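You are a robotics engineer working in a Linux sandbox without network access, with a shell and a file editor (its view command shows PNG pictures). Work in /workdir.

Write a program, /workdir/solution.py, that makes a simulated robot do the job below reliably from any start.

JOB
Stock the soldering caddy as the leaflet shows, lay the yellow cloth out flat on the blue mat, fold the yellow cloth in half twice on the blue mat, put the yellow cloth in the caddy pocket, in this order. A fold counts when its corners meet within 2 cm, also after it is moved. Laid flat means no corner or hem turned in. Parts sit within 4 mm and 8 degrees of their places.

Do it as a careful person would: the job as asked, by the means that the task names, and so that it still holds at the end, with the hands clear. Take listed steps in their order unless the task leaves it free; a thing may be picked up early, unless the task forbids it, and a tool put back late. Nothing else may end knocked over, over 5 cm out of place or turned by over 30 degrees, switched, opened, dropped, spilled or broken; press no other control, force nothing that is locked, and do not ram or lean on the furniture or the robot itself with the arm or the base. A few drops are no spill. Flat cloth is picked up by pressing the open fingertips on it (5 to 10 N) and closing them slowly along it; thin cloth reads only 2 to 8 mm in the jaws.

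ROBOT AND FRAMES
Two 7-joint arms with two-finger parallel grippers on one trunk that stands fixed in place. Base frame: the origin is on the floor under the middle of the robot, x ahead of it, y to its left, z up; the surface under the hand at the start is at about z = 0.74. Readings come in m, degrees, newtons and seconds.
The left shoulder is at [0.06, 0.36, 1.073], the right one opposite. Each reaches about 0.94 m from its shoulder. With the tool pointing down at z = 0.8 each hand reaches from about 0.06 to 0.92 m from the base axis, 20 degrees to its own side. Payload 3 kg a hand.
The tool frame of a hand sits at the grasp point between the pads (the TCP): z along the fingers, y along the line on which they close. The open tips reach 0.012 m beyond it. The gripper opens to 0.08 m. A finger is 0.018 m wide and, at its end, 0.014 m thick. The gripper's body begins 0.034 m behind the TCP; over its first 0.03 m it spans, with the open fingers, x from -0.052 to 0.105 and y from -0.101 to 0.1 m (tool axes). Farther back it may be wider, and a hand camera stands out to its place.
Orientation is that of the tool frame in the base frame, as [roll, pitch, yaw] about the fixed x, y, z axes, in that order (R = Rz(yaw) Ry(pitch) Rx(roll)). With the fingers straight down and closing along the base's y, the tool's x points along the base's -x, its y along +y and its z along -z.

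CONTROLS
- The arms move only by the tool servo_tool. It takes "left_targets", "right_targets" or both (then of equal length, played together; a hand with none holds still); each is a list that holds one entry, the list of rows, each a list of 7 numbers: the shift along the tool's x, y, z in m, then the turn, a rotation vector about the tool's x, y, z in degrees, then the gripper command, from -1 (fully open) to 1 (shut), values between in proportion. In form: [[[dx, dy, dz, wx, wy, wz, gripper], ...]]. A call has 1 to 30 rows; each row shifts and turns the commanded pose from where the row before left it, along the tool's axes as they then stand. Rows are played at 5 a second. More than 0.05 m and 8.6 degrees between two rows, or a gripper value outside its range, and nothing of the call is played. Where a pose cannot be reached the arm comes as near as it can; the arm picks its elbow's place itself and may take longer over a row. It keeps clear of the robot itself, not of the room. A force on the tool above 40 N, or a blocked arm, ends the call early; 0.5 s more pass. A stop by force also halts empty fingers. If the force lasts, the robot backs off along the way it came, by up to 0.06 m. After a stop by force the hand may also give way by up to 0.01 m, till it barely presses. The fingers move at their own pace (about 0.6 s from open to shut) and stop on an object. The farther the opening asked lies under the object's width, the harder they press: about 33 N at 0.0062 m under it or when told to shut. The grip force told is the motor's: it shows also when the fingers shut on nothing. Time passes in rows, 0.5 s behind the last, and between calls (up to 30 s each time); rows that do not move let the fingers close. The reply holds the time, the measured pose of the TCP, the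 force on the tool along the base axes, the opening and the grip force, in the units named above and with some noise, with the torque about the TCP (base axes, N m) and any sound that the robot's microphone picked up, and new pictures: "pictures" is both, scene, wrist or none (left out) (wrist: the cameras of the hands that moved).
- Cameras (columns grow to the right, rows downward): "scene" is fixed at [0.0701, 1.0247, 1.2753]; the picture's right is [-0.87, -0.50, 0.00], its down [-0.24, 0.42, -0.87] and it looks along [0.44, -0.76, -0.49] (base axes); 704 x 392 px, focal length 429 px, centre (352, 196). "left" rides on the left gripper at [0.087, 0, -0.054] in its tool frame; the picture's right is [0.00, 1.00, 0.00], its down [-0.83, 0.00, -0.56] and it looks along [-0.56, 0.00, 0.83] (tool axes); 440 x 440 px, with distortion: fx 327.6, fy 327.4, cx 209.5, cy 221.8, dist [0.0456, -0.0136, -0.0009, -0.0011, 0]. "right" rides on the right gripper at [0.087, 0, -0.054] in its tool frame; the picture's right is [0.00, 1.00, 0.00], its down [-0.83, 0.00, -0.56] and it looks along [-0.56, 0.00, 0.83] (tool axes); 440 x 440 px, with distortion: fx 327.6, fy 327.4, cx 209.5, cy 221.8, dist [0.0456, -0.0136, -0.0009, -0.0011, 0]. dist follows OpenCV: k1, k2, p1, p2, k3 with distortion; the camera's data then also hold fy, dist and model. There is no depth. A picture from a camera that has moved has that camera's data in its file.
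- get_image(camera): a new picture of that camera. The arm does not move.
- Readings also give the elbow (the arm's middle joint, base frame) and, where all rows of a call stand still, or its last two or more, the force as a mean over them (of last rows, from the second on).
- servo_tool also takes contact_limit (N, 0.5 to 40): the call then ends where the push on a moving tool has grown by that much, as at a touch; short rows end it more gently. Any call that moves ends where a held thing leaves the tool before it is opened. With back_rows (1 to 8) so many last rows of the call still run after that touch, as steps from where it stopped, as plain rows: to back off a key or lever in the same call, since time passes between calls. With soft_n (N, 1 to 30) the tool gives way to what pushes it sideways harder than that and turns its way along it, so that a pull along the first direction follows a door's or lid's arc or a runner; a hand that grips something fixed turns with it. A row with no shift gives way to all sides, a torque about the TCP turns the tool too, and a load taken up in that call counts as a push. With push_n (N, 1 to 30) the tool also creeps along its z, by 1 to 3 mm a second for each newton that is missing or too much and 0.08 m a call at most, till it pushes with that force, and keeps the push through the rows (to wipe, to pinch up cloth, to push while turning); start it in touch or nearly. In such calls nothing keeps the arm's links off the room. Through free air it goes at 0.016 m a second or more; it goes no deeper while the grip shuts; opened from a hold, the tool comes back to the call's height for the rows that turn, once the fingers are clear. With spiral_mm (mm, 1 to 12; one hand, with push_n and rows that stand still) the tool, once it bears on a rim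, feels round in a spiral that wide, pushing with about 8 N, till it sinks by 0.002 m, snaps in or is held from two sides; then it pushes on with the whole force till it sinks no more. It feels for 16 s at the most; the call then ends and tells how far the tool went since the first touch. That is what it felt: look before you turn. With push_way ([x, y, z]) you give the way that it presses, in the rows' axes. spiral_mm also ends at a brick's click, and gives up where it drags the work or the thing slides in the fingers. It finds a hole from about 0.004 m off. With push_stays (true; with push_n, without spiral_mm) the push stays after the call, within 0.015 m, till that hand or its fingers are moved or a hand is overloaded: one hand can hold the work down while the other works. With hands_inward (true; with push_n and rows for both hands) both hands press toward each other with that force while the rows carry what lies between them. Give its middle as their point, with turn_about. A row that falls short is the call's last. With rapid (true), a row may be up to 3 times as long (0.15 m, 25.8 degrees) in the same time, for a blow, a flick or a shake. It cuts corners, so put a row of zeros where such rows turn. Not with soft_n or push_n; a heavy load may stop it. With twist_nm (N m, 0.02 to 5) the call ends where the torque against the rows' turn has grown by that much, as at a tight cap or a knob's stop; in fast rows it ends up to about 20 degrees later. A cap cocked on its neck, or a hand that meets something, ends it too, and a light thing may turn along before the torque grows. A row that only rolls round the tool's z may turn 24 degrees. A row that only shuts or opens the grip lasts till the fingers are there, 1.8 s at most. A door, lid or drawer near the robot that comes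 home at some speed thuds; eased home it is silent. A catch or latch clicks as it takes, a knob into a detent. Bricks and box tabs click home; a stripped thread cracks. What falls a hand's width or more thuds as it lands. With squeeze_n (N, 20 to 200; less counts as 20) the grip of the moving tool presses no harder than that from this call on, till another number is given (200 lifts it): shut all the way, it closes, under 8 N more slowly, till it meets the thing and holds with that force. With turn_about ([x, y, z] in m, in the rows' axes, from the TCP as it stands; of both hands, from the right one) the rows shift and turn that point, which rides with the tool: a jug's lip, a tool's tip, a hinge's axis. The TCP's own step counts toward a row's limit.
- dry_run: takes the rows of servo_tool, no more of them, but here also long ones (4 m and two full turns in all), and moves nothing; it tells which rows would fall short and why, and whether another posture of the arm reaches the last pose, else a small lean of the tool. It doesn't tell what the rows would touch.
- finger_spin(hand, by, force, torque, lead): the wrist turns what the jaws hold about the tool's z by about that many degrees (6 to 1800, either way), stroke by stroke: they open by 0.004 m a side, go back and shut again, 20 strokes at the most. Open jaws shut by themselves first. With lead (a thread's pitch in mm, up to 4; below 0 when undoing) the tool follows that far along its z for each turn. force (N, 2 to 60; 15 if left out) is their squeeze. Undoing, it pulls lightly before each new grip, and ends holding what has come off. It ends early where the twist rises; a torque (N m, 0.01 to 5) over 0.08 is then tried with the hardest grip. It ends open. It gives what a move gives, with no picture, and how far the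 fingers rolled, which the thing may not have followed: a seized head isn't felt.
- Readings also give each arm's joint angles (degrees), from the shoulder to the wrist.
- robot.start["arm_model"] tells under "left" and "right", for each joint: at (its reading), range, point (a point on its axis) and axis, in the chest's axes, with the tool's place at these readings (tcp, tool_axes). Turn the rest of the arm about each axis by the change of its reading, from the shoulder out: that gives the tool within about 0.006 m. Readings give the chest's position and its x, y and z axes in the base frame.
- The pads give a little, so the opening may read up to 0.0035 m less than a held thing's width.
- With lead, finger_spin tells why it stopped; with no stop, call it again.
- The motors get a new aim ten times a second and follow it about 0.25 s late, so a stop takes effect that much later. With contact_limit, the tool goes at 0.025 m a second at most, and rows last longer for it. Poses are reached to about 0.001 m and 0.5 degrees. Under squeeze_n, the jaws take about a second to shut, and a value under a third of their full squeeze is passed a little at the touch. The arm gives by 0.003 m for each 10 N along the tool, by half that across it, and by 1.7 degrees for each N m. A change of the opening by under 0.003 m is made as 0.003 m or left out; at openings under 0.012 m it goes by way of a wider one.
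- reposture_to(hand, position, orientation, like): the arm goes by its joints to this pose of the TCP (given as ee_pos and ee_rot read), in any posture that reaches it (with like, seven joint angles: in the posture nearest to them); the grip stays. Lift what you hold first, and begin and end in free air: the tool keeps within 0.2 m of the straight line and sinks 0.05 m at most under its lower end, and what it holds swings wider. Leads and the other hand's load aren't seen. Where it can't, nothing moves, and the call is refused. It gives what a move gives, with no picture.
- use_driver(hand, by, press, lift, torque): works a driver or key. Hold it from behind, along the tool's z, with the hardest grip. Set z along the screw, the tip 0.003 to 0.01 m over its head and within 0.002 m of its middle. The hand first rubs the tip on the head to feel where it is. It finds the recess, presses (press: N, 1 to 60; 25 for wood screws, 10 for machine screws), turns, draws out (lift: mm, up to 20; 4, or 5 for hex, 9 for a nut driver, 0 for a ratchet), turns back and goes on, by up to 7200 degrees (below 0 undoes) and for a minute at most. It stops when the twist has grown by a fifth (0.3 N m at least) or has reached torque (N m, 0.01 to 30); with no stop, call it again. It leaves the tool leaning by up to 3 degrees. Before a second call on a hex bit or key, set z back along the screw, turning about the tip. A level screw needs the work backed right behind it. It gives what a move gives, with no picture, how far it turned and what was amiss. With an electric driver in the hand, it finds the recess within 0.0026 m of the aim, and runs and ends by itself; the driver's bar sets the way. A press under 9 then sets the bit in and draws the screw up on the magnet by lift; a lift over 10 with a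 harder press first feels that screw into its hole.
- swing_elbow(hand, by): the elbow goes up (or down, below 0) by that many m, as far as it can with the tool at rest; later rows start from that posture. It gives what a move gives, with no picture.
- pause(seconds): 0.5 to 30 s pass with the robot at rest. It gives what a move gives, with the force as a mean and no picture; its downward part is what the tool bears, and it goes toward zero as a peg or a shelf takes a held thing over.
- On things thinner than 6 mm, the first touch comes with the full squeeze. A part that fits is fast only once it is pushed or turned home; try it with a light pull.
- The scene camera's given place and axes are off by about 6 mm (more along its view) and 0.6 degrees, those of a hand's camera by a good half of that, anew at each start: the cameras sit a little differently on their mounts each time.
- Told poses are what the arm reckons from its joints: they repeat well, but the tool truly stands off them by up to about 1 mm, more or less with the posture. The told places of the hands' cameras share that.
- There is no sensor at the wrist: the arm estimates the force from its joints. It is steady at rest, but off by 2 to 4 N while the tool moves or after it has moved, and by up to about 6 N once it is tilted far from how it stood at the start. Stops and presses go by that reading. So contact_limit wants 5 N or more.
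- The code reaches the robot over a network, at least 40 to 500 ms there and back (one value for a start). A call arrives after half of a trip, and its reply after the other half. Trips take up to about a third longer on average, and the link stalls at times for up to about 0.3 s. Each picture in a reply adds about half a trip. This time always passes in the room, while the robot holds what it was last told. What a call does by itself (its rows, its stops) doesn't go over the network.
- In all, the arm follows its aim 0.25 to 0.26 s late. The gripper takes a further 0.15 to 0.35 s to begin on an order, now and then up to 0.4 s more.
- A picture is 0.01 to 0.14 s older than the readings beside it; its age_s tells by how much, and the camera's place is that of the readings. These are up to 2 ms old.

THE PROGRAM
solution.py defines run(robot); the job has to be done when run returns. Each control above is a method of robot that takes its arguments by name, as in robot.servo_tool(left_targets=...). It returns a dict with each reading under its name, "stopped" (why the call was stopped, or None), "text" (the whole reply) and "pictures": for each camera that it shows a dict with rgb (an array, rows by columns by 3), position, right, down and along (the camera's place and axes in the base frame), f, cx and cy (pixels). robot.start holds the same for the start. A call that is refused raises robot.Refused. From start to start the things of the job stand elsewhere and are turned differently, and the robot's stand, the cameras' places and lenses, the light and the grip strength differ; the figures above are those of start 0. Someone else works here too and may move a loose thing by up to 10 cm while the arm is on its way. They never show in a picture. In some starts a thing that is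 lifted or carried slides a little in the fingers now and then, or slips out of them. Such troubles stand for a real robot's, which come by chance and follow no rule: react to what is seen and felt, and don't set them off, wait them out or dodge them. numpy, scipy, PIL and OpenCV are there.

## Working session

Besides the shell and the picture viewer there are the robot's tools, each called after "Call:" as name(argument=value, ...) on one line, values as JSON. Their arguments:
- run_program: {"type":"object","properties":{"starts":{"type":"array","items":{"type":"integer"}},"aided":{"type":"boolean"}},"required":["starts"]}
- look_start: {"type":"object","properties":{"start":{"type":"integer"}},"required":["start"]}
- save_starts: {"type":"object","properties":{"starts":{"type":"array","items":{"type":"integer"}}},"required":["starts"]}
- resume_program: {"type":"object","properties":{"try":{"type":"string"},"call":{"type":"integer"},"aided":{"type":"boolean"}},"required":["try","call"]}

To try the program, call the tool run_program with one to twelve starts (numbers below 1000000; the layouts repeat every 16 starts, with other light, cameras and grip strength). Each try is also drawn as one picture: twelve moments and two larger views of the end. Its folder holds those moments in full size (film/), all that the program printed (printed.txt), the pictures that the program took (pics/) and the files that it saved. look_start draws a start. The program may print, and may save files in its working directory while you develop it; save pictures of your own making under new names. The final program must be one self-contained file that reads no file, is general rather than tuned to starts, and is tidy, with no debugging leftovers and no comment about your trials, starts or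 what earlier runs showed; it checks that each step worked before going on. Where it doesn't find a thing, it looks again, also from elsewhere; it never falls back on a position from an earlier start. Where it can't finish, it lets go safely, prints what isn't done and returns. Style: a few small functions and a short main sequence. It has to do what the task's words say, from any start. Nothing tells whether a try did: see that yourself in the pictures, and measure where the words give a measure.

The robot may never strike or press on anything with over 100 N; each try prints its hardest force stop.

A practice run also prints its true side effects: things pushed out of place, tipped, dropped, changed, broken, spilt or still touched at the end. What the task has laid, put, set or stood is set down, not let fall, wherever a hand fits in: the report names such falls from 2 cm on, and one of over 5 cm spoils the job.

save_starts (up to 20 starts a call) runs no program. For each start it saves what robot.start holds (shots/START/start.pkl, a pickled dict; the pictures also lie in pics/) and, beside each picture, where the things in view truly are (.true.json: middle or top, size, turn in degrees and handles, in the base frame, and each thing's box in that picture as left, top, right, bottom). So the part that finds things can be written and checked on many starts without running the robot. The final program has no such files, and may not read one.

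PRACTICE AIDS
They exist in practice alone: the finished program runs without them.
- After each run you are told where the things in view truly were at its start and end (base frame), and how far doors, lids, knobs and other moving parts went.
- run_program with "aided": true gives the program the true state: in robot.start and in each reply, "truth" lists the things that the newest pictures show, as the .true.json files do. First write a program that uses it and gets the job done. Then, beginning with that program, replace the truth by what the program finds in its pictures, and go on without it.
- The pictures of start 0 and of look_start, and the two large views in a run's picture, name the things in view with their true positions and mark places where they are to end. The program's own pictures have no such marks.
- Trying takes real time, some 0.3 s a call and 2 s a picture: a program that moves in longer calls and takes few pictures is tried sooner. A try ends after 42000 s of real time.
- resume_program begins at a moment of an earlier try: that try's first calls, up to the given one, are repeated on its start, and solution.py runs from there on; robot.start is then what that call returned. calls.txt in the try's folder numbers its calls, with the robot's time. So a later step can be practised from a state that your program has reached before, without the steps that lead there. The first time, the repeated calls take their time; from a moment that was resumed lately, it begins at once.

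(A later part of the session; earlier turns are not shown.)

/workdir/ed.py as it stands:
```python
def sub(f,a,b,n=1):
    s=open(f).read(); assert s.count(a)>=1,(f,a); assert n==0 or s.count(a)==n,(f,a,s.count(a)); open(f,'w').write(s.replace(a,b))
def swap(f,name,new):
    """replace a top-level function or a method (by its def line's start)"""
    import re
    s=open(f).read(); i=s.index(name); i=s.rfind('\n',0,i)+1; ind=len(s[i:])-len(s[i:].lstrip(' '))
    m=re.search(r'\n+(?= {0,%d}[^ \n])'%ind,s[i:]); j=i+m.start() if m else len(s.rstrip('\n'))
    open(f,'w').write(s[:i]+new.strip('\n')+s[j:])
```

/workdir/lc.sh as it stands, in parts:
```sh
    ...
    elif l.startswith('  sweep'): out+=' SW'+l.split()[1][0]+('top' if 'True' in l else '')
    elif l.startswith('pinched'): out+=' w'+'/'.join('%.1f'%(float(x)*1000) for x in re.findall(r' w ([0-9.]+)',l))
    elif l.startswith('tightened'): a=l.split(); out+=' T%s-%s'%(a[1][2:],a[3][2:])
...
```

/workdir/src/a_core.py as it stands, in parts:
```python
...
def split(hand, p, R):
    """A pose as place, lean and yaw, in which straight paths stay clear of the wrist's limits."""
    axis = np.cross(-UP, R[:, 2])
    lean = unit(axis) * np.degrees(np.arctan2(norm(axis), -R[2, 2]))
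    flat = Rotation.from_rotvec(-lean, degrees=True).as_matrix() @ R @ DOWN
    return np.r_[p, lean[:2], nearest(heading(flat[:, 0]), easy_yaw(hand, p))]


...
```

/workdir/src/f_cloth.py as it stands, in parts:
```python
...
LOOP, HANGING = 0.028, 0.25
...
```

```bash
cd /workdir && python3 - <<'E'
from ed import *
sub('lc.sh',"    elif l.startswith('pinched')","    elif l.startswith('  LOOP'): a=l.split(); out+=' b%s%s'%(a[1][3:].ljust(2,'0'),'h' if float(a[3]) else '')\n    elif l.startswith('  KEPT'): out+='' if out.endswith('kept') else ' kept'\n    elif l.startswith('pinched')")
E
./lc.sh 040 656 657 660 661 662 665 | cut -c1-250
```

```text
== 656
0.32
0.32
0.32 P0.9 b58h w2.7/11.3 T118-265 kept F short
0.34 P0.4 !force b54 w24.6/23.8 T118-264 F
0.38 SWr b58h w3.5
0.53 P2.3 b50h w2.7/2.3 T195-223 ended ended ended ended ended ended ended ended ended ended F
0.56 P1.9 b50 w3.5/3.1 T144-142 ended ended ended ended ended ended ended ended ended ended F
0.61 P1.4 b50h w3.5/2.7 T130-134 ended ended ended ended ended ended ended ended ended ended F
0.65 P2.2 b58 w2.0/2.7 T204-259 F
0.89 z3,3,1,7 s232 [a0.87 259,293 m13 d12] P3.4 b50 w3.1/2.3 T269-282 F
0.99 z1,1,11,14 s281 [a0.98 293,292 m11 d9] >0.99 z1,1,11,14 s281 [a0.98 293,292 m11 d9]~ short short short >0.99 z1,1,11,14 s281 [a0.98 293,292 m11 d9]~ short short short >0.99 z1,1,11,14 s281 [a0.99 294,293 m11 d9] [a0.99 294,293 m11 d9] rm53 [a0.9
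0.97 z2,16,1,2 s276 [a0.96 287,293 m10 d10] >0.97 z2,16,1,2 s276 [a0.97 289,293 m12 d12]~~ short >0.96 z1,16,1,2 s264 [a0.96 288,291 m8 d7] [a0.96 288,291 m8 d7] rm63 [a0.96 288,291 m8 d7]
   AIM off [-0.7,-10.3] len [285,265] z [1,16,1,2] w 0.044 open 0.96 w2.7/2.7 T255-260 short ONCE gaps [6,12,286,290,290,294] z [10,20,10,7] folded? [2,-0.2,2.1,0.4] missing [6,5,1,0] 0.995 lacks0 w5.5/2.3 T118-127 TWICE gaps [9,19,22,23,25,30] z [2,
0.26 FETCH w3.1
0.37 SWrtop w2.3
0.38 P1.0 b54 w3.1/3.5 T204-281 F
== 657
short
0.28
0.28
0.28 SWr b58h w2.7
0.37 P1.9 b50 w12.0/3.3 T180-189 F
0.49 P0.9 b58 w3.0/2.7 T219-276 F
0.85 P4.6 b54h w2.7/2.4 T273-281 F
0.98 z15,16,1,14 s276 [a0.98 292,295 m14 d14] >0.98 z15,16,1,14 s276 [a0.99 295,295 m12 d12]~~ >0.99 z11,11,1,14 s284 [a1.00 295,295 m2 d2] [a1.00 295,295 m2 d2] rm43 [a1.00 295,295 m2 d2]
   AIM off [0.8,-2.5] len [284,294] z [11,14,11,1] w 0.044 open 0.99 w3.0/2.7 T261-264 ONCE gaps [10,17,292,295,296,300] z [17,13,4,1] folded? [2.7,0.7,1.3,0.5] missing [3,3,1,1] 1.002 lacks0 w3.9/6.0 T118-114 short TWICE gaps [11,13,17,18,21,22] z [
0.28 FETCH w4.5
0.28 SWr !left b58h w3.3
0.28 SWr b50 w3.6 short
0.35 P1.0 b50 w8.1/5.1 T191-208 F
0.43 P1.8 b50 w4.5/3.9 T134-144 F
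0.59 SWrtop w6.6 short
0.37 P1.7 b50 w3.9/4.5 T209-219 F
0.44 P0.8 b54 w3.9/11.4 T125-130 F
0.53 P1.5 b58 w3.3/3.3 T151-151 ended ended kept F
== 660
0.32
0.32
0.32 P0.3 b58 w7.7/4.3 T161-279 kept F short
0.51 P1.9 b50h w6.5/3.4 T145-148 kept F short
0.45 P0.4 !left b54h w11.8/3.1 ended ended T188-282 N
0.34 SWr !left b58h w3.4
0.28 SWr b58h w5.0
0.38 P1.1 b50h w6.5/4.3 T223-234 F
0.32 P0.4 b58 w5.9/3.7 T157-165 F
0.36 SWl b54 w5.0
0.42 P1.5 b50 w3.1/4.3 T163-199 F
0.65 P2.6 b54h w3.4/3.7 T259-267 F
0.98 z1,9,1,1 s250 [a0.97 290,291 m14 d11] >0.98 z1,9,1,1 s250 [a0.97 291,292 m14 d10]~~ short~ >0.95 z1,10,1,1 s261 [a0.95 287,290 m15 d10]~~ >0.97 z1,19,1,1 s267 [a0.96 288,291 m10 d7] [a0.96 288,291 m10 d7] rm5 [a0.96 288,291 m10 d7] P3.8 b58h w13
0.99 z18,1,12,16 s273 [a0.99 294,294 m6 d3] >0.99 z18,1,12,16 s273 [a1.00 295,295 m7 d4] [a1.00 295,295 m7 d4] rm14 [a1.00 295,295 m7 d4]
   AIM off [-2,3.2] len [287,274] z [12,1,18,16] w 0.044 open 0.99 short !left w2.5/2.8 T256-252 ONCE gaps [24,25,274,280,286,292] z [1,8,21,23] folded? [5,2.5,-2.5,0.5] missing [9,4,1,2] 1.004 lacks6 !force w3.4/2.2 !force T114-108 TWICE gaps [10,17
== 661
0.27
0.27
0.27 SWr !left b54h w3.4
0.31 P0.8 b58h w8.8/13.6 T242-265 F
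0.34 P0.4 b50h w3.1/4.8 T243-248 F
0.46 P0.3 b50 w3.4/3.1 T196-204 ended N
0.49 P0.9 b50 w2.7/3.1 T128-143 ended ended F
0.87 z14,12,1,14 s226 [a0.88 291,269 m19 d15] >0.87 z14,12,1,14 s226 [a0.89 293,270 m19 d15]~~~ >0.91 z15,9,1,12 s244 [a0.93 287,283 m20 d15]~ short short short >0.91 z15,9,1,12 s244 [a0.93 287,283 m21 d16] [a0.93 287,283 m21 d16] rm-6 [a0.93 287,283
0.92 z29,5,1,12 s261 [a0.92 280,285 m8 d10] >0.92 z29,5,1,12 s261 [a0.93 284,288 m8 d8] [a0.93 284,288 m8 d8] rm47 [a0.93 284,288 m8 d8] P4.1 b58h w2.0/2.7 T269-279 F short
0.98 z6,1,14,12 s276 [a0.97 290,295 m12 d18] >0.98 z6,1,14,12 s276 [a0.98 292,296 m11 d16]~ >0.98 z6,1,14,11 s281 [a0.98 292,296 m7 d16] [a0.98 292,296 m7 d16] rm24 [a0.98 292,296 m7 d16] P4.3 b54 w2.7/2.0 T280-285 F
0.99 z6,13,1,1 s285 [a0.99 293,294 m10 d8] >0.99 z6,13,1,1 s285 [a1.00 294,295 m6 d6] [a1.00 294,295 m6 d6] rm44 [a1.00 294,295 m6 d6]
   AIM off [2,0.1] len [293,285] z [6,1,13,1] w 0.044 open 0.99 !left w2.7/2.7 T259-257 short ONCE gaps [5,8,290,294,295,298] z [11,15,9,8] folded? [3.6,3,2.8,0.5] missing [4,4,3,1] 1.009 lacks-2 w7.5/2.0 T117-127 TWICE gaps [9,20,22,24,27,28] z [14,
0.27 SWrtop w2.7 short
0.34 P0.6 b54h w13.3/12.9 !left T163-283 F
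== 662
short
0.24
0.24
0.24 SWr b50 w2.5
0.33 P-0.1 b58h w4.8/3.6 T213-231 N
0.33 P1.4 b58 w3.2/5.3 T216-262 F
0.62 P2.5 b54 w2.3/10.9 T122-126 ended ended ended ended ended ended ended ended ended ended F
0.6 P2.0 !left b58h w2.7/11.1 T133-138 ended ended ended ended ended ended ended ended ended ended F
0.75 P2.2 b58h w3.4/2.9 T182-203 ended ended ended ended ended ended ended ended ended ended F short
0.83 P2.6 b50 w2.5/2.3 T199-206 ended ended ended ended ended ended ended ended ended ended F
0.8 P2.0 b50h w2.5/2.5 T229-276 F
0.66 P2.4 !left b54h w10.5/2.7 T199-207 F
0.93 z16,10,1,29 s244 [a0.91 284,285 m27 d21] >0.93 z16,10,1,29 s244 [a0.93 285,286 m22 d18]~~ >0.95 z17,1,1,15 s235 [a0.95 285,293 m18 d12]~~~ >0.94 z16,1,6,12 s221 [a0.94 280,292 m19 d12] [a0.94 280,292 m19 d12] rm16 [a0.94 280,292 m19 d12] P1.4 b5
0.95 z22,10,1,14 s253 [a0.94 284,292 m20 d13] >0.95 z22,10,1,14 s253 [a0.95 287,293 m17 d13]~~~ >0.98 z16,1,1,24 s273 [a0.98 289,294 m15 d10]~ >0.98 z17,1,1,24 s274 [a0.98 290,294 m16 d10] [a0.98 290,294 m16 d10] rm48 [a0.98 290,294 m16 d10] SWr b50h
0.45 P1.7 b50 w2.1/3.4 T168-197 ended ended ended ended ended ended ended ended ended ended F
0.65 P1.9 b58 w2.5/3.4 ended ended T185-234 F
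== 665
short
0.26
0.26
0.26 SWr b50h w11.8
0.37 P1.2 b50 w2.7/3.5 T188-215 ended ended ended ended ended ended ended ended ended ended F
0.42 P1.3 b50 w2.5/12.0 T135-217 F
0.95 z1,20,19,7 s245 [a0.94 291,287 m35 d26] P2.9 b50 w10.8/11.9 T197-201 F
0.87 z15,1,5,19 s228 [a0.87 285,272 m21 d23] >0.87 z15,1,5,19 s228 [a0.88 284,277 m23 d27]~~ short short short >0.88 z15,1,5,18 s228 [a0.88 284,276 m23 d27]~ short~ short short short >0.88 z15,1,5,16 s228 [a0.88 284,277 m23 d27] [a0.88 284,277 m23 d2
0.98 z9,1,1,18 s275 [a0.97 291,294 m22 d16] >0.98 z9,1,1,18 s275 [a0.98 292,295 m15 d12]~ short >1.0 z9,1,1,13 s282 [a1.00 295,295 m8 d7] [a1.00 295,295 m8 d7] rm45 [a1.00 295,295 m8 d7]
   AIM off [-8.4,0] len [282,291] z [13,1,9,1] w 0.044 open 1.0 w3.1/2.7 T258-257 ONCE gaps [4,25,285,285,293,293] z [17,13,1,22] folded? [1.5,1.6,1.7,1.1] missing [6,4,2,1] 1.003 lacks2 w4.0/2.0 T119-127 short TWICE gaps [6,19,23,26,32,41] z [1,1,4,
0.27 SWrtop w3.3
0.34 P0.8 b50 w4.2/4.2 T177-209 ended ended ended ended ended ended ended ended ended ended F
0.46 P1.8 b50 w3.7/3.6 T198-215 F short
0.75 P2.7 b50 w2.7/2.6 T192-205 ended ended ended ended ended ended ended ended ended ended F
0.86 z15,3,14,12 s226 [a0.87 280,279 m20 d34] >0.86 z15,3,14,12 s226 [a0.88 286,280 m28 d42]~~~~ >0.92 z16,1,14,6 s241 [a0.93 281,290 m29 d21]~~ short~ >0.93 z16,1,13,5 s247 [a0.94 282,291 m32 d22] [a0.94 282,291 m32 d22] rm-92 [a0.94 282,291 m32 d22
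0.96 z1,25,1,1 s262 [a0.96 289,290 m19 d13] >0.96 z1,25,1,1 s262 [a0.97 291,291 m17 d12]~~ short~ >0.98 z1,25,1,1 s268 [a0.98 293,294 m14 d9]~~~ >0.98 z1,25,1,1 s268 [a0.98 293,292 m15 d10] [a0.98 293,292 m15 d10] rm47 [a0.98 293,292 m15 d10] P3.2 b5
```

```bash
cd /workdir && ./lc.sh 040 674 679 680 682 686 687 | cut -c1-250
```

```text
== 674
short
0.29
0.29
0.29 SWr b58h w14.2 !left
0.32 P0.9 b50 w3.0/3.2 T204-220 F
0.4 P1.6 b54 w11.4/4.2 T187-245 F
0.44 P1.4 b50 w2.9/4.6 T221-252 F
0.52 P2.8 !left b58h w3.1/2.9 T249-279 F
0.96 z18,1,14,13 s274 [a0.94 285,288 m13 d11] >0.96 z18,1,14,13 s274 [a0.95 289,289 m14 d12]~ >0.96 z18,1,14,12 s278 [a0.96 289,289 m10 d9]~~ short >0.97 z18,1,14,12 s278 [a0.96 289,289 m9 d9] [a0.96 289,289 m9 d9] rm48 [a0.96 289,289 m9 d9] P4.5 b54
0.95 z1,26,1,2 s265 [a0.94 278,295 m20 d14] >0.95 z1,26,1,2 s265 [a0.95 280,296 m13 d9]~~ >0.95 z1,25,1,1 s263 [a0.95 284,292 m12 d9]~ >0.95 z1,25,1,1 s264 [a0.96 284,293 m9 d6] [a0.96 284,293 m9 d6] rm50 [a0.96 284,293 m9 d6] P4.9 b58 w3.5/2.7 T266-
0.97 z13,1,15,21 s268 [a0.96 288,293 m11 d9] >0.97 z13,1,15,21 s268 [a0.97 290,294 m9 d8]~ >0.98 z13,1,13,21 s269 [a0.98 290,294 m7 d5] [a0.98 290,294 m7 d5] rm-4 [a0.98 290,294 m7 d5]
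   AIM off [-1.8,-2.2] len [289,269] z [1,13,21,13] w 0.044 open 0.98 w2.9/2.9 T253-258 short ONCE gaps [7,31,283,288,292,298] z [1,13,17,26] folded? [4.8,2.6,1.5,-0.7] missing [6,5,1,1] 1.002 lacks1 !force w4.6/2.2 T121-130 TWICE gaps [11,16,18,32,3
0.25 FETCH w7.5
0.25 FETCH w2.3
0.41 P1.3 b50 w6.0/9.7 T174-180 F
0.72 P1.8 !left b58h w3.2/2.9 T134-146 F
== 679
0.25
0.25
0.25 SWl short b50 w4.6 short
0.26 SWr b50 w3.8
0.44 P1.1 b50h w6.7/3.0 T147-147 ended ended F
0.47 SWltop w1.0
0.31 P0.1 b58 w1.9/4.2 T174-236 F short
0.55 P3.4 b54 w11.4/2.2 T276-280 F
0.99 z14,15,2,1 s276 [a0.98 294,294 m14 d15] >0.99 z14,15,2,1 s276 [a0.99 294,294 m14 d12]~ >0.99 z14,13,2,1 s288 [a1.00 295,294 m7 d4] [a1.00 295,294 m7 d4] rm20 [a1.00 295,294 m7 d4]
   AIM off [-2.9,-0.1] len [288,289] z [14,1,13,2] w 0.044 open 0.99 w2.7/2.6 T256-252 ONCE gaps [11,14,290,294,295,299] z [15,18,5,5] folded? [2.7,3.6,-1.6,1.4] missing [5,5,2,2] 1.002 lacks11 w4.2/2.1 T108-117 TWICE gaps [13,17,25,25,29,36] z [17,1
0.27 FETCH w2.1
0.41 P0.9 short !left b58h w12.8/3.4 !left T196-274 F
0.38 SWr b50h w3.4
0.43 P1.7 b54h w2.9/2.6 T183-230 F
0.85 [a0.85 294,257 m36 d28] P2.8 b54h w1.9/2.6 T212-238 F
0.94 z1,6,1,20 s266 [a0.94 286,285 m9 d8] >0.94 z1,6,1,20 s266 [a0.95 288,286 m11 d9]~ >0.94 z1,6,1,20 s266 [a0.95 289,286 m7 d5] [a0.95 289,286 m7 d5] rm6 [a0.95 289,286 m7 d5] P2.6 b50 w3.0/3.0 T228-230 F
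== 680
0.25
0.25
0.25 SWr b50h w5.8
0.35 P-0.1 b58h w2.7/4.1 T182-218 ended ended N
0.44 P1.8 b54 w2.7/9.2 T186-191 F
0.93 z1,2,1,5 s269 [a0.92 284,290 m20 d17] >0.93 z1,2,1,5 s269 [a0.93 284,291 m20 d17]~ >0.94 z1,2,1,5 s270 [a0.93 284,285 m13 d12]~ >0.94 z1,2,1,5 s270 [a0.93 284,286 m13 d12] [a0.93 284,286 m13 d12] rm-35 [a0.93 284,286 m13 d12] P3.2 b50 w2.7/2.7 T
0.82 P2.9 b58 w2.7/2.7 T243-252 F
0.97 z15,2,1,3 s272 [a0.96 291,289 m16 d15] >0.97 z15,2,1,3 s272 [a0.97 293,290 m16 d14]~ >0.99 z12,1,1,3 s271 [a0.99 294,294 m14 d10]~ >0.99 z12,1,1,3 s270 [a0.99 294,294 m14 d10] [a0.99 294,294 m14 d10] rm-19 [a0.99 294,294 m14 d10] P5.0 b54 w3.4/5
0.97 z9,17,11,2 s281 [a0.96 282,295 m5 d5] >0.97 z9,17,11,2 s281 [a0.98 286,296 m7 d5] [a0.98 286,296 m7 d5] rm9 [a0.98 286,296 m7 d5]
   AIM off [0.1,4.3] len [284,281] z [9,2,17,11] w 0.044 open 0.97 !force w2.7/3.1 T257-274 kept ONCE gaps [2,17,295,295,297,297] z [1,1,18,3] folded? [3.5,3,-1.8,-0.6] missing [2,10,1,2] 0.993 lacks2 w2.0/5.4 FAILED
0.48 SWrtop w2.0 short
0.36 P0.6 b58 w2.7/4.8 T213-245 F
0.38 P0.5 !left b54 w2.4/9.9 T176-182 ended ended ended F
0.41 P0.8 b54h w3.4/2.0 T295-300 F
0.5 P1.8 b58h w7.5/2.7 T132-142 F
0.77 P2.6 !left b58 w4.4/2.4 T202-210 F
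0.94 z1,14,3,11 s263 [a0.93 290,280 m13 d11] >0.94 z1,14,3,11 s263 [a0.94 291,283 m15 d14]~ short short short >0.94 z1,14,3,11 s263 [a0.94 291,283 m15 d13]~ short short short >0.94 z1,14,3,11 s263 [a0.94 291,283 m15 d14] [a0.94 291,283 m15 d14] rm-14
== 682
0.28
0.28
0.28 SWr b54 w5.5
0.35 P0.4 !force b50h w2.6/11.7 ended ended ended ended ended ended ended ended ended ended T175-235 F
0.37 P1.6 b54 w3.9/2.6 T142-156 ended ended ended F
0.48 P0.7 b50h w2.6/3.6 ended ended ended ended T139-163 ended ended ended ended ended ended F short
0.31 SWr b54 w3.6
0.46 P0.8 b54 w2.6/2.6 T210-248 F
0.68 P2.9 b50 w10.9/3.1 T272-281 F
0.97 z1,26,3,1 s268 [a0.96 291,288 m21 d14] >0.97 z1,26,3,1 s268 [a0.98 294,290 m14 d10]~ >0.98 z1,16,3,1 s285 [a0.98 294,289 m7 d6] [a0.98 294,289 m7 d6] rm22 [a0.98 294,289 m7 d6]
   AIM off [1.4,-2.6] len [293,285] z [1,3,1,16] w 0.044 open 0.98 w2.6/2.9 T250-253 ONCE gaps [8,19,285,291,292,299] z [7,24,8,6] folded? [3.7,2.1,0.2,0.7] missing [6,6,1,1] 1.0 lacks6 w2.3/2.1 FAILED
0.45 SWrtop short regrip w1.8
0.33 P0.5 b54 w2.3/2.9 T200-279 F
0.59 P1.6 b54 w2.6/2.9 T156-174 ended ended ended ended ended ended ended ended ended ended F short
0.71 P2.5 b54 w2.6/10.7 T219-266 F
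0.93 z1,21,8,2 s223 [a0.93 292,288 m42 d32] P3.4 b54 w2.9/1.8 T267-281 F
== 686
0.25
0.25
0.25 SWr b54h w13.6
0.35 P1.2 b50 w5.0/13.3 T235-280 F
0.34 P0.6 !left b50 w2.8/3.4 T145-155 ended F
0.55 P0.2 short b50 w3.4/3.1 T155-154 ended N
0.59 P-0.1 b58 w2.5/3.4 T198-201 N
0.6 P0.5 b58 w2.5/4.7 T149-146 ended ended ended N
0.6 SWr b50h w3.1
0.6 P2.1 b50 w11.8/2.5 T172-201 ended F
0.59 P2.7 b54h w2.5/11.2 T252-256 F
0.78 P2.3 short b58 w4.0/3.1 T140-143 ended F
0.78 P3.8 b58 regrip b58 w0.0/11.8 FAILED
0.74 SWl b58h w3.7
0.38 P1.6 b58 w5.9/7.4 T153-182 F
0.56 SWr b58h w3.1
0.52 P0.9 b58 w2.8/2.8 T163-193 ended F
== 687
short
0.31
0.31
0.31 SWl b58 w4.6
0.4 P0.5 !force b58 w11.5/4.3 T172-177 N
0.43 P1.7 short b58h w2.5/2.7 T202-283 F
0.45 P0.7 b54h w2.4/4.2 T222-226 F short
0.45 P0.9 b50 w5.8/2.4 T130-134 F
0.62 P2.0 b54h w12.2/2.9 !left T178-282 F
0.36 SWr b54 w3.7 short
0.39 P1.3 !left b50h w12.2/13.5 T267-281 F
0.46 P1.1 short b54 w4.5/2.2 T122-131 F
0.62 P1.7 b58 w4.0/3.2 T133-144 F
0.69 P2.1 b54 w4.2/3.0 T160-164 F
0.62 P2.0 b58h w8.3/2.9 T125-128 F
0.64 SWr b54h w2.9
0.49 P1.6 b54 w3.9/2.4 T203-229 F
0.48 P1.3 b50h w2.2/3.3 T213-246 F
```

```bash
cd /workdir && grep -n "ENDED\|hung\|laid" runs/040_start662/log.txt | sed -n 1,32p | cut -c1-190; sed -n 1,3p runs/040_start662/calls.txt | cut -c1-200; grep -h "TWICE\|POCKET\|draped" runs/040*/log.txt | cut -c1-150
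```

```text
40:  hung rest 0.008 t 132.1 real 649 | l [0.6211, -0.1965, 1.0423] F [-0.5, -2.9, 0.1] w 0.0046 | r [0.6752, -0.4275, 1.0418] F [0.7, 1.3, -1.3] w 0.0034
41:  laid flipped False
49:  hung rest 0.000 t 181.9 real 1026 | l [0.6176, -0.1813, 1.0419] F [0.2, -2.9, -0.1] w 0.0032 | r [0.6785, -0.4421, 1.0407] F [-0.4, 1.0, 0.6] w 0.0048
50:  laid flipped True
59:  hung rest 0.061 t 224.9 real 1289 | l [0.6322, -0.2475, 1.045] F [-1.5, -2.1, 0.4] w 0.0023 | r [0.6633, -0.3754, 1.0439] F [0.7, -0.2, -1.1] w 0.0103
60:  ENDED 227.8 1 24 0.028
62:  ENDED 228.7 1 24 0.0279
64:  ENDED 229.6 1 24 0.0282
66:  ENDED 230.4 1 24 0.0282
68:  ENDED 231.9 1 24 0.0291
70:  ENDED 232.7 1 24 0.0279
72:  ENDED 233.5 1 24 0.0281
74:  ENDED 234.4 1 24 0.0275
76:  ENDED 235.2 1 24 0.0277
78:  ENDED 236.1 1 24 0.028
79:  laid flipped True
88:  hung rest 0.054 t 276.1 real 1594 | l [0.632, -0.2418, 1.0453] F [-0.6, -2.7, 0.8] w 0.0025 | r [0.665, -0.3823, 1.0444] F [-0.7, -0.4, -0.4] w 0.0107
89:  ENDED 279.1 1 25 0.0289
91:  ENDED 280.1 1 25 0.0292
93:  ENDED 280.9 1 25 0.0291
95:  ENDED 281.8 1 25 0.0287
97:  ENDED 282.6 1 25 0.0282
99:  ENDED 283.4 1 25 0.0287
101:  ENDED 284.3 1 25 0.0285
103:  ENDED 285.1 1 25 0.0281
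105:  ENDED 286.0 1 25 0.028
107:  ENDED 286.8 1 25 0.0291
108:  laid flipped True
117:  hung rest 0.022 t 329.9 real 1925 | l [0.6246, -0.2099, 1.0437] F [0.2, -3.0, 0.0] w 0.0034 | r [0.6722, -0.4134, 1.0434] F [0.0, 1.1, 1.9] w 0.0029
118:  ENDED 332.8 1 25 0.028
120:  ENDED 333.7 1 25 0.0277
122:  ENDED 334.5 1 25 0.0283
1 1.0 s servo_tool
2 4.3 s servo_tool
3 6.7 s reposture_to
draped gaps [6, 12, 286, 290, 291, 295] xy [[415, -356], [559, -109], [558, -103], [410, -358]] z [10, 20, 10, 7] top 22 open 0.49
draped gaps [9, 19, 21, 26, 29, 33] xy [[629, -192], [650, -196], [640, -175], [635, -174]] z [2, 21, 9, 1] top 32 open 0.25
TWICE gaps [9, 19, 22, 23, 25, 30] xy [[629, -192], [644, -193], [640, -174], [635, -174]] z [2, 22, 9, 1] top 22 open 0.26
POCKET gaps [12, 26, 29, 33, 36, 39] xy [[633, 103], [648, 75], [665, 90], [661, 97]] z [15, 37, 25, 16] top 37 open 0.26
draped gaps [10, 17, 292, 295, 296, 300] xy [[588, -26], [391, -246], [386, -247], [584, -27]] z [17, 13, 4, 1] top 21 open 0.49
draped gaps [13, 16, 18, 19, 22, 25] xy [[640, -61], [628, -72], [646, -70], [638, -60]] z [20, 1, 1, 1] top 29 open 0.25
TWICE gaps [11, 13, 17, 18, 21, 22] xy [[635, -63], [629, -72], [646, -70], [638, -62]] z [19, 1, 1, 1] top 20 open 0.27
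POCKET gaps [20, 22, 23, 23, 24, 29] xy [[603, 193], [592, 202], [612, 206], [615, 184]] z [33, 15, 15, 16] top 34 open 0.28
draped gaps [24, 25, 274, 281, 286, 293] xy [[341, -302], [540, -104], [536, -84], [353, -304]] z [1, 8, 21, 23] top 24 open 0.48
draped gaps [11, 18, 19, 23, 29, 36] xy [[528, -138], [535, -155], [537, -140], [515, -161]] z [14, 10, 20, 1] top 34 open 0.24
TWICE gaps [10, 17, 18, 24, 31, 36] xy [[529, -138], [536, -154], [537, -140], [515, -162]] z [14, 9, 19, 1] top 29 open 0.25
POCKET gaps [16, 22, 27, 29, 36, 38] xy [[511, 133], [506, 120], [494, 146], [478, 135]] z [28, 35, 34, 15] top 41 open 0.26
draped gaps [5, 8, 291, 295, 295, 298] xy [[508, -117], [345, -363], [339, -363], [507, -121]] z [11, 15, 9, 8] top 22 open 0.49
draped gaps [10, 21, 23, 24, 29, 30] xy [[650, -190], [625, -187], [636, -167], [645, -181]] z [15, 1, 1, 13] top 32 open 0.26
TWICE gaps [9, 20, 22, 24, 27, 28] xy [[649, -189], [625, -187], [636, -168], [645, -181]] z [14, 1, 1, 13] top 27 open 0.27
draped gaps [4, 26, 284, 285, 293, 293] xy [[342, -355], [343, -356], [507, -113], [512, -127]] z [17, 13, 1, 22] top 22 open 0.49
draped gaps [5, 19, 23, 28, 32, 42] xy [[649, -154], [668, -150], [672, -152], [680, -168]] z [1, 1, 4, 25] top 29 open 0.25
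TWICE gaps [6, 19, 23, 26, 32, 41] xy [[649, -154], [668, -150], [672, -153], [680, -168]] z [1, 1, 4, 24] top 24 open 0.27
draped gaps [8, 32, 283, 289, 293, 300] xy [[395, -186], [609, 14], [614, 18], [414, -190]] z [1, 13, 17, 26] top 26 open 0.5
draped gaps [11, 18, 20, 32, 33, 34] xy [[649, -9], [654, -18], [662, -22], [640, -39]] z [9, 24, 18, 1] top 30 open 0.24
TWICE gaps [11, 16, 18, 32, 33, 34] xy [[649, -9], [653, -16], [661, -20], [640, -39]] z [9, 23, 17, 1] top 26 open 0.26
POCKET gaps [19, 27, 34, 38, 40, 43] xy [[577, 247], [614, 234], [599, 224], [581, 231]] z [37, 43, 48, 15] top 48 open 0.25
draped gaps [10, 14, 290, 294, 295, 299] xy [[508, -120], [343, -363], [337, -365], [505, -123]] z [14, 18, 6, 5] top 23 open 0.49
draped gaps [13, 20, 25, 26, 28, 36] xy [[608, -174], [577, -171], [598, -158], [598, -158]] z [19, 1, 1, 14] top 37 open 0.24
TWICE gaps [13, 17, 25, 25, 29, 36] xy [[609, -172], [577, -171], [598, -157], [600, -158]] z [17, 1, 1, 14] top 35 open 0.26
POCKET gaps [15, 21, 27, 30, 37, 43] xy [[550, 85], [533, 111], [561, 100], [563, 83]] z [35, 15, 15, 27] top 35 open 0.27
draped gaps [2, 17, 295, 295, 296, 296] xy [[567, -90], [333, -271], [334, -272], [567, -91]] z [1, 1, 18, 3] top 30 open 0.48
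draped gaps [8, 21, 285, 291, 292, 299] xy [[333, -400], [343, -398], [504, -155], [501, -162]] z [7, 25, 7, 6] top 25 open 0.49
```

```bash
cd /workdir && ls && wc -l src/*.py
```

```text
__pycache__
b.sh
build.sh
ed.py
exp
fake.py
lc.sh
lg.sh
lr.sh
m.py
mp.py
off.py
pics
pk.py
runs
seq.py
shots
solution.py
src
start0
t_at.py
t_box.py
t_caddy0.py
t_cal.py
t_cls.py
t_col.py
t_corner.py
t_dbg.py
t_dry.py
t_dry2.py
t_ear.py
t_find.py
t_flaw.py
t_fold.py
t_hov.py
t_lip.py
t_loop.py
t_once.py
t_ops.py
t_pic.py
t_pin.py
t_place.py
t_plan.py
t_plan2.py
t_plan3.py
t_pocket.py
t_prof.py
t_rel.py
t_res.py
t_seq.py
t_shear.py
t_shear2.py
t_smoke.py
t_ter.py
t_top.py
t_track.py
t_train.py
t_train2.py
t_why.py
t_zoom.py
top.py
v
   309 src/a_core.py
   116 src/b_view.py
    52 src/b_view_old.py
    31 src/c_bench.py
    31 src/c_bench_old.py
    99 src/c_parts.py
    96 src/core0.py
    94 src/d_bench.py
   148 src/d_find.py
   358 src/d_stock.py
   285 src/e_cloth.py
   127 src/e_shape.py
    77 src/e_shape_028.py
    93 src/e_shape_033.py
   120 src/e_shape_038.py
   560 src/f_cloth.py
   256 src/f_cloth_021.py
   317 src/f_cloth_024.py
   356 src/f_cloth_028.py
   368 src/f_cloth_033.py
   474 src/f_cloth_038.py
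   528 src/f_cloth_039.py
    21 src/g_main.py
    34 src/view0.py
  4950 total
```

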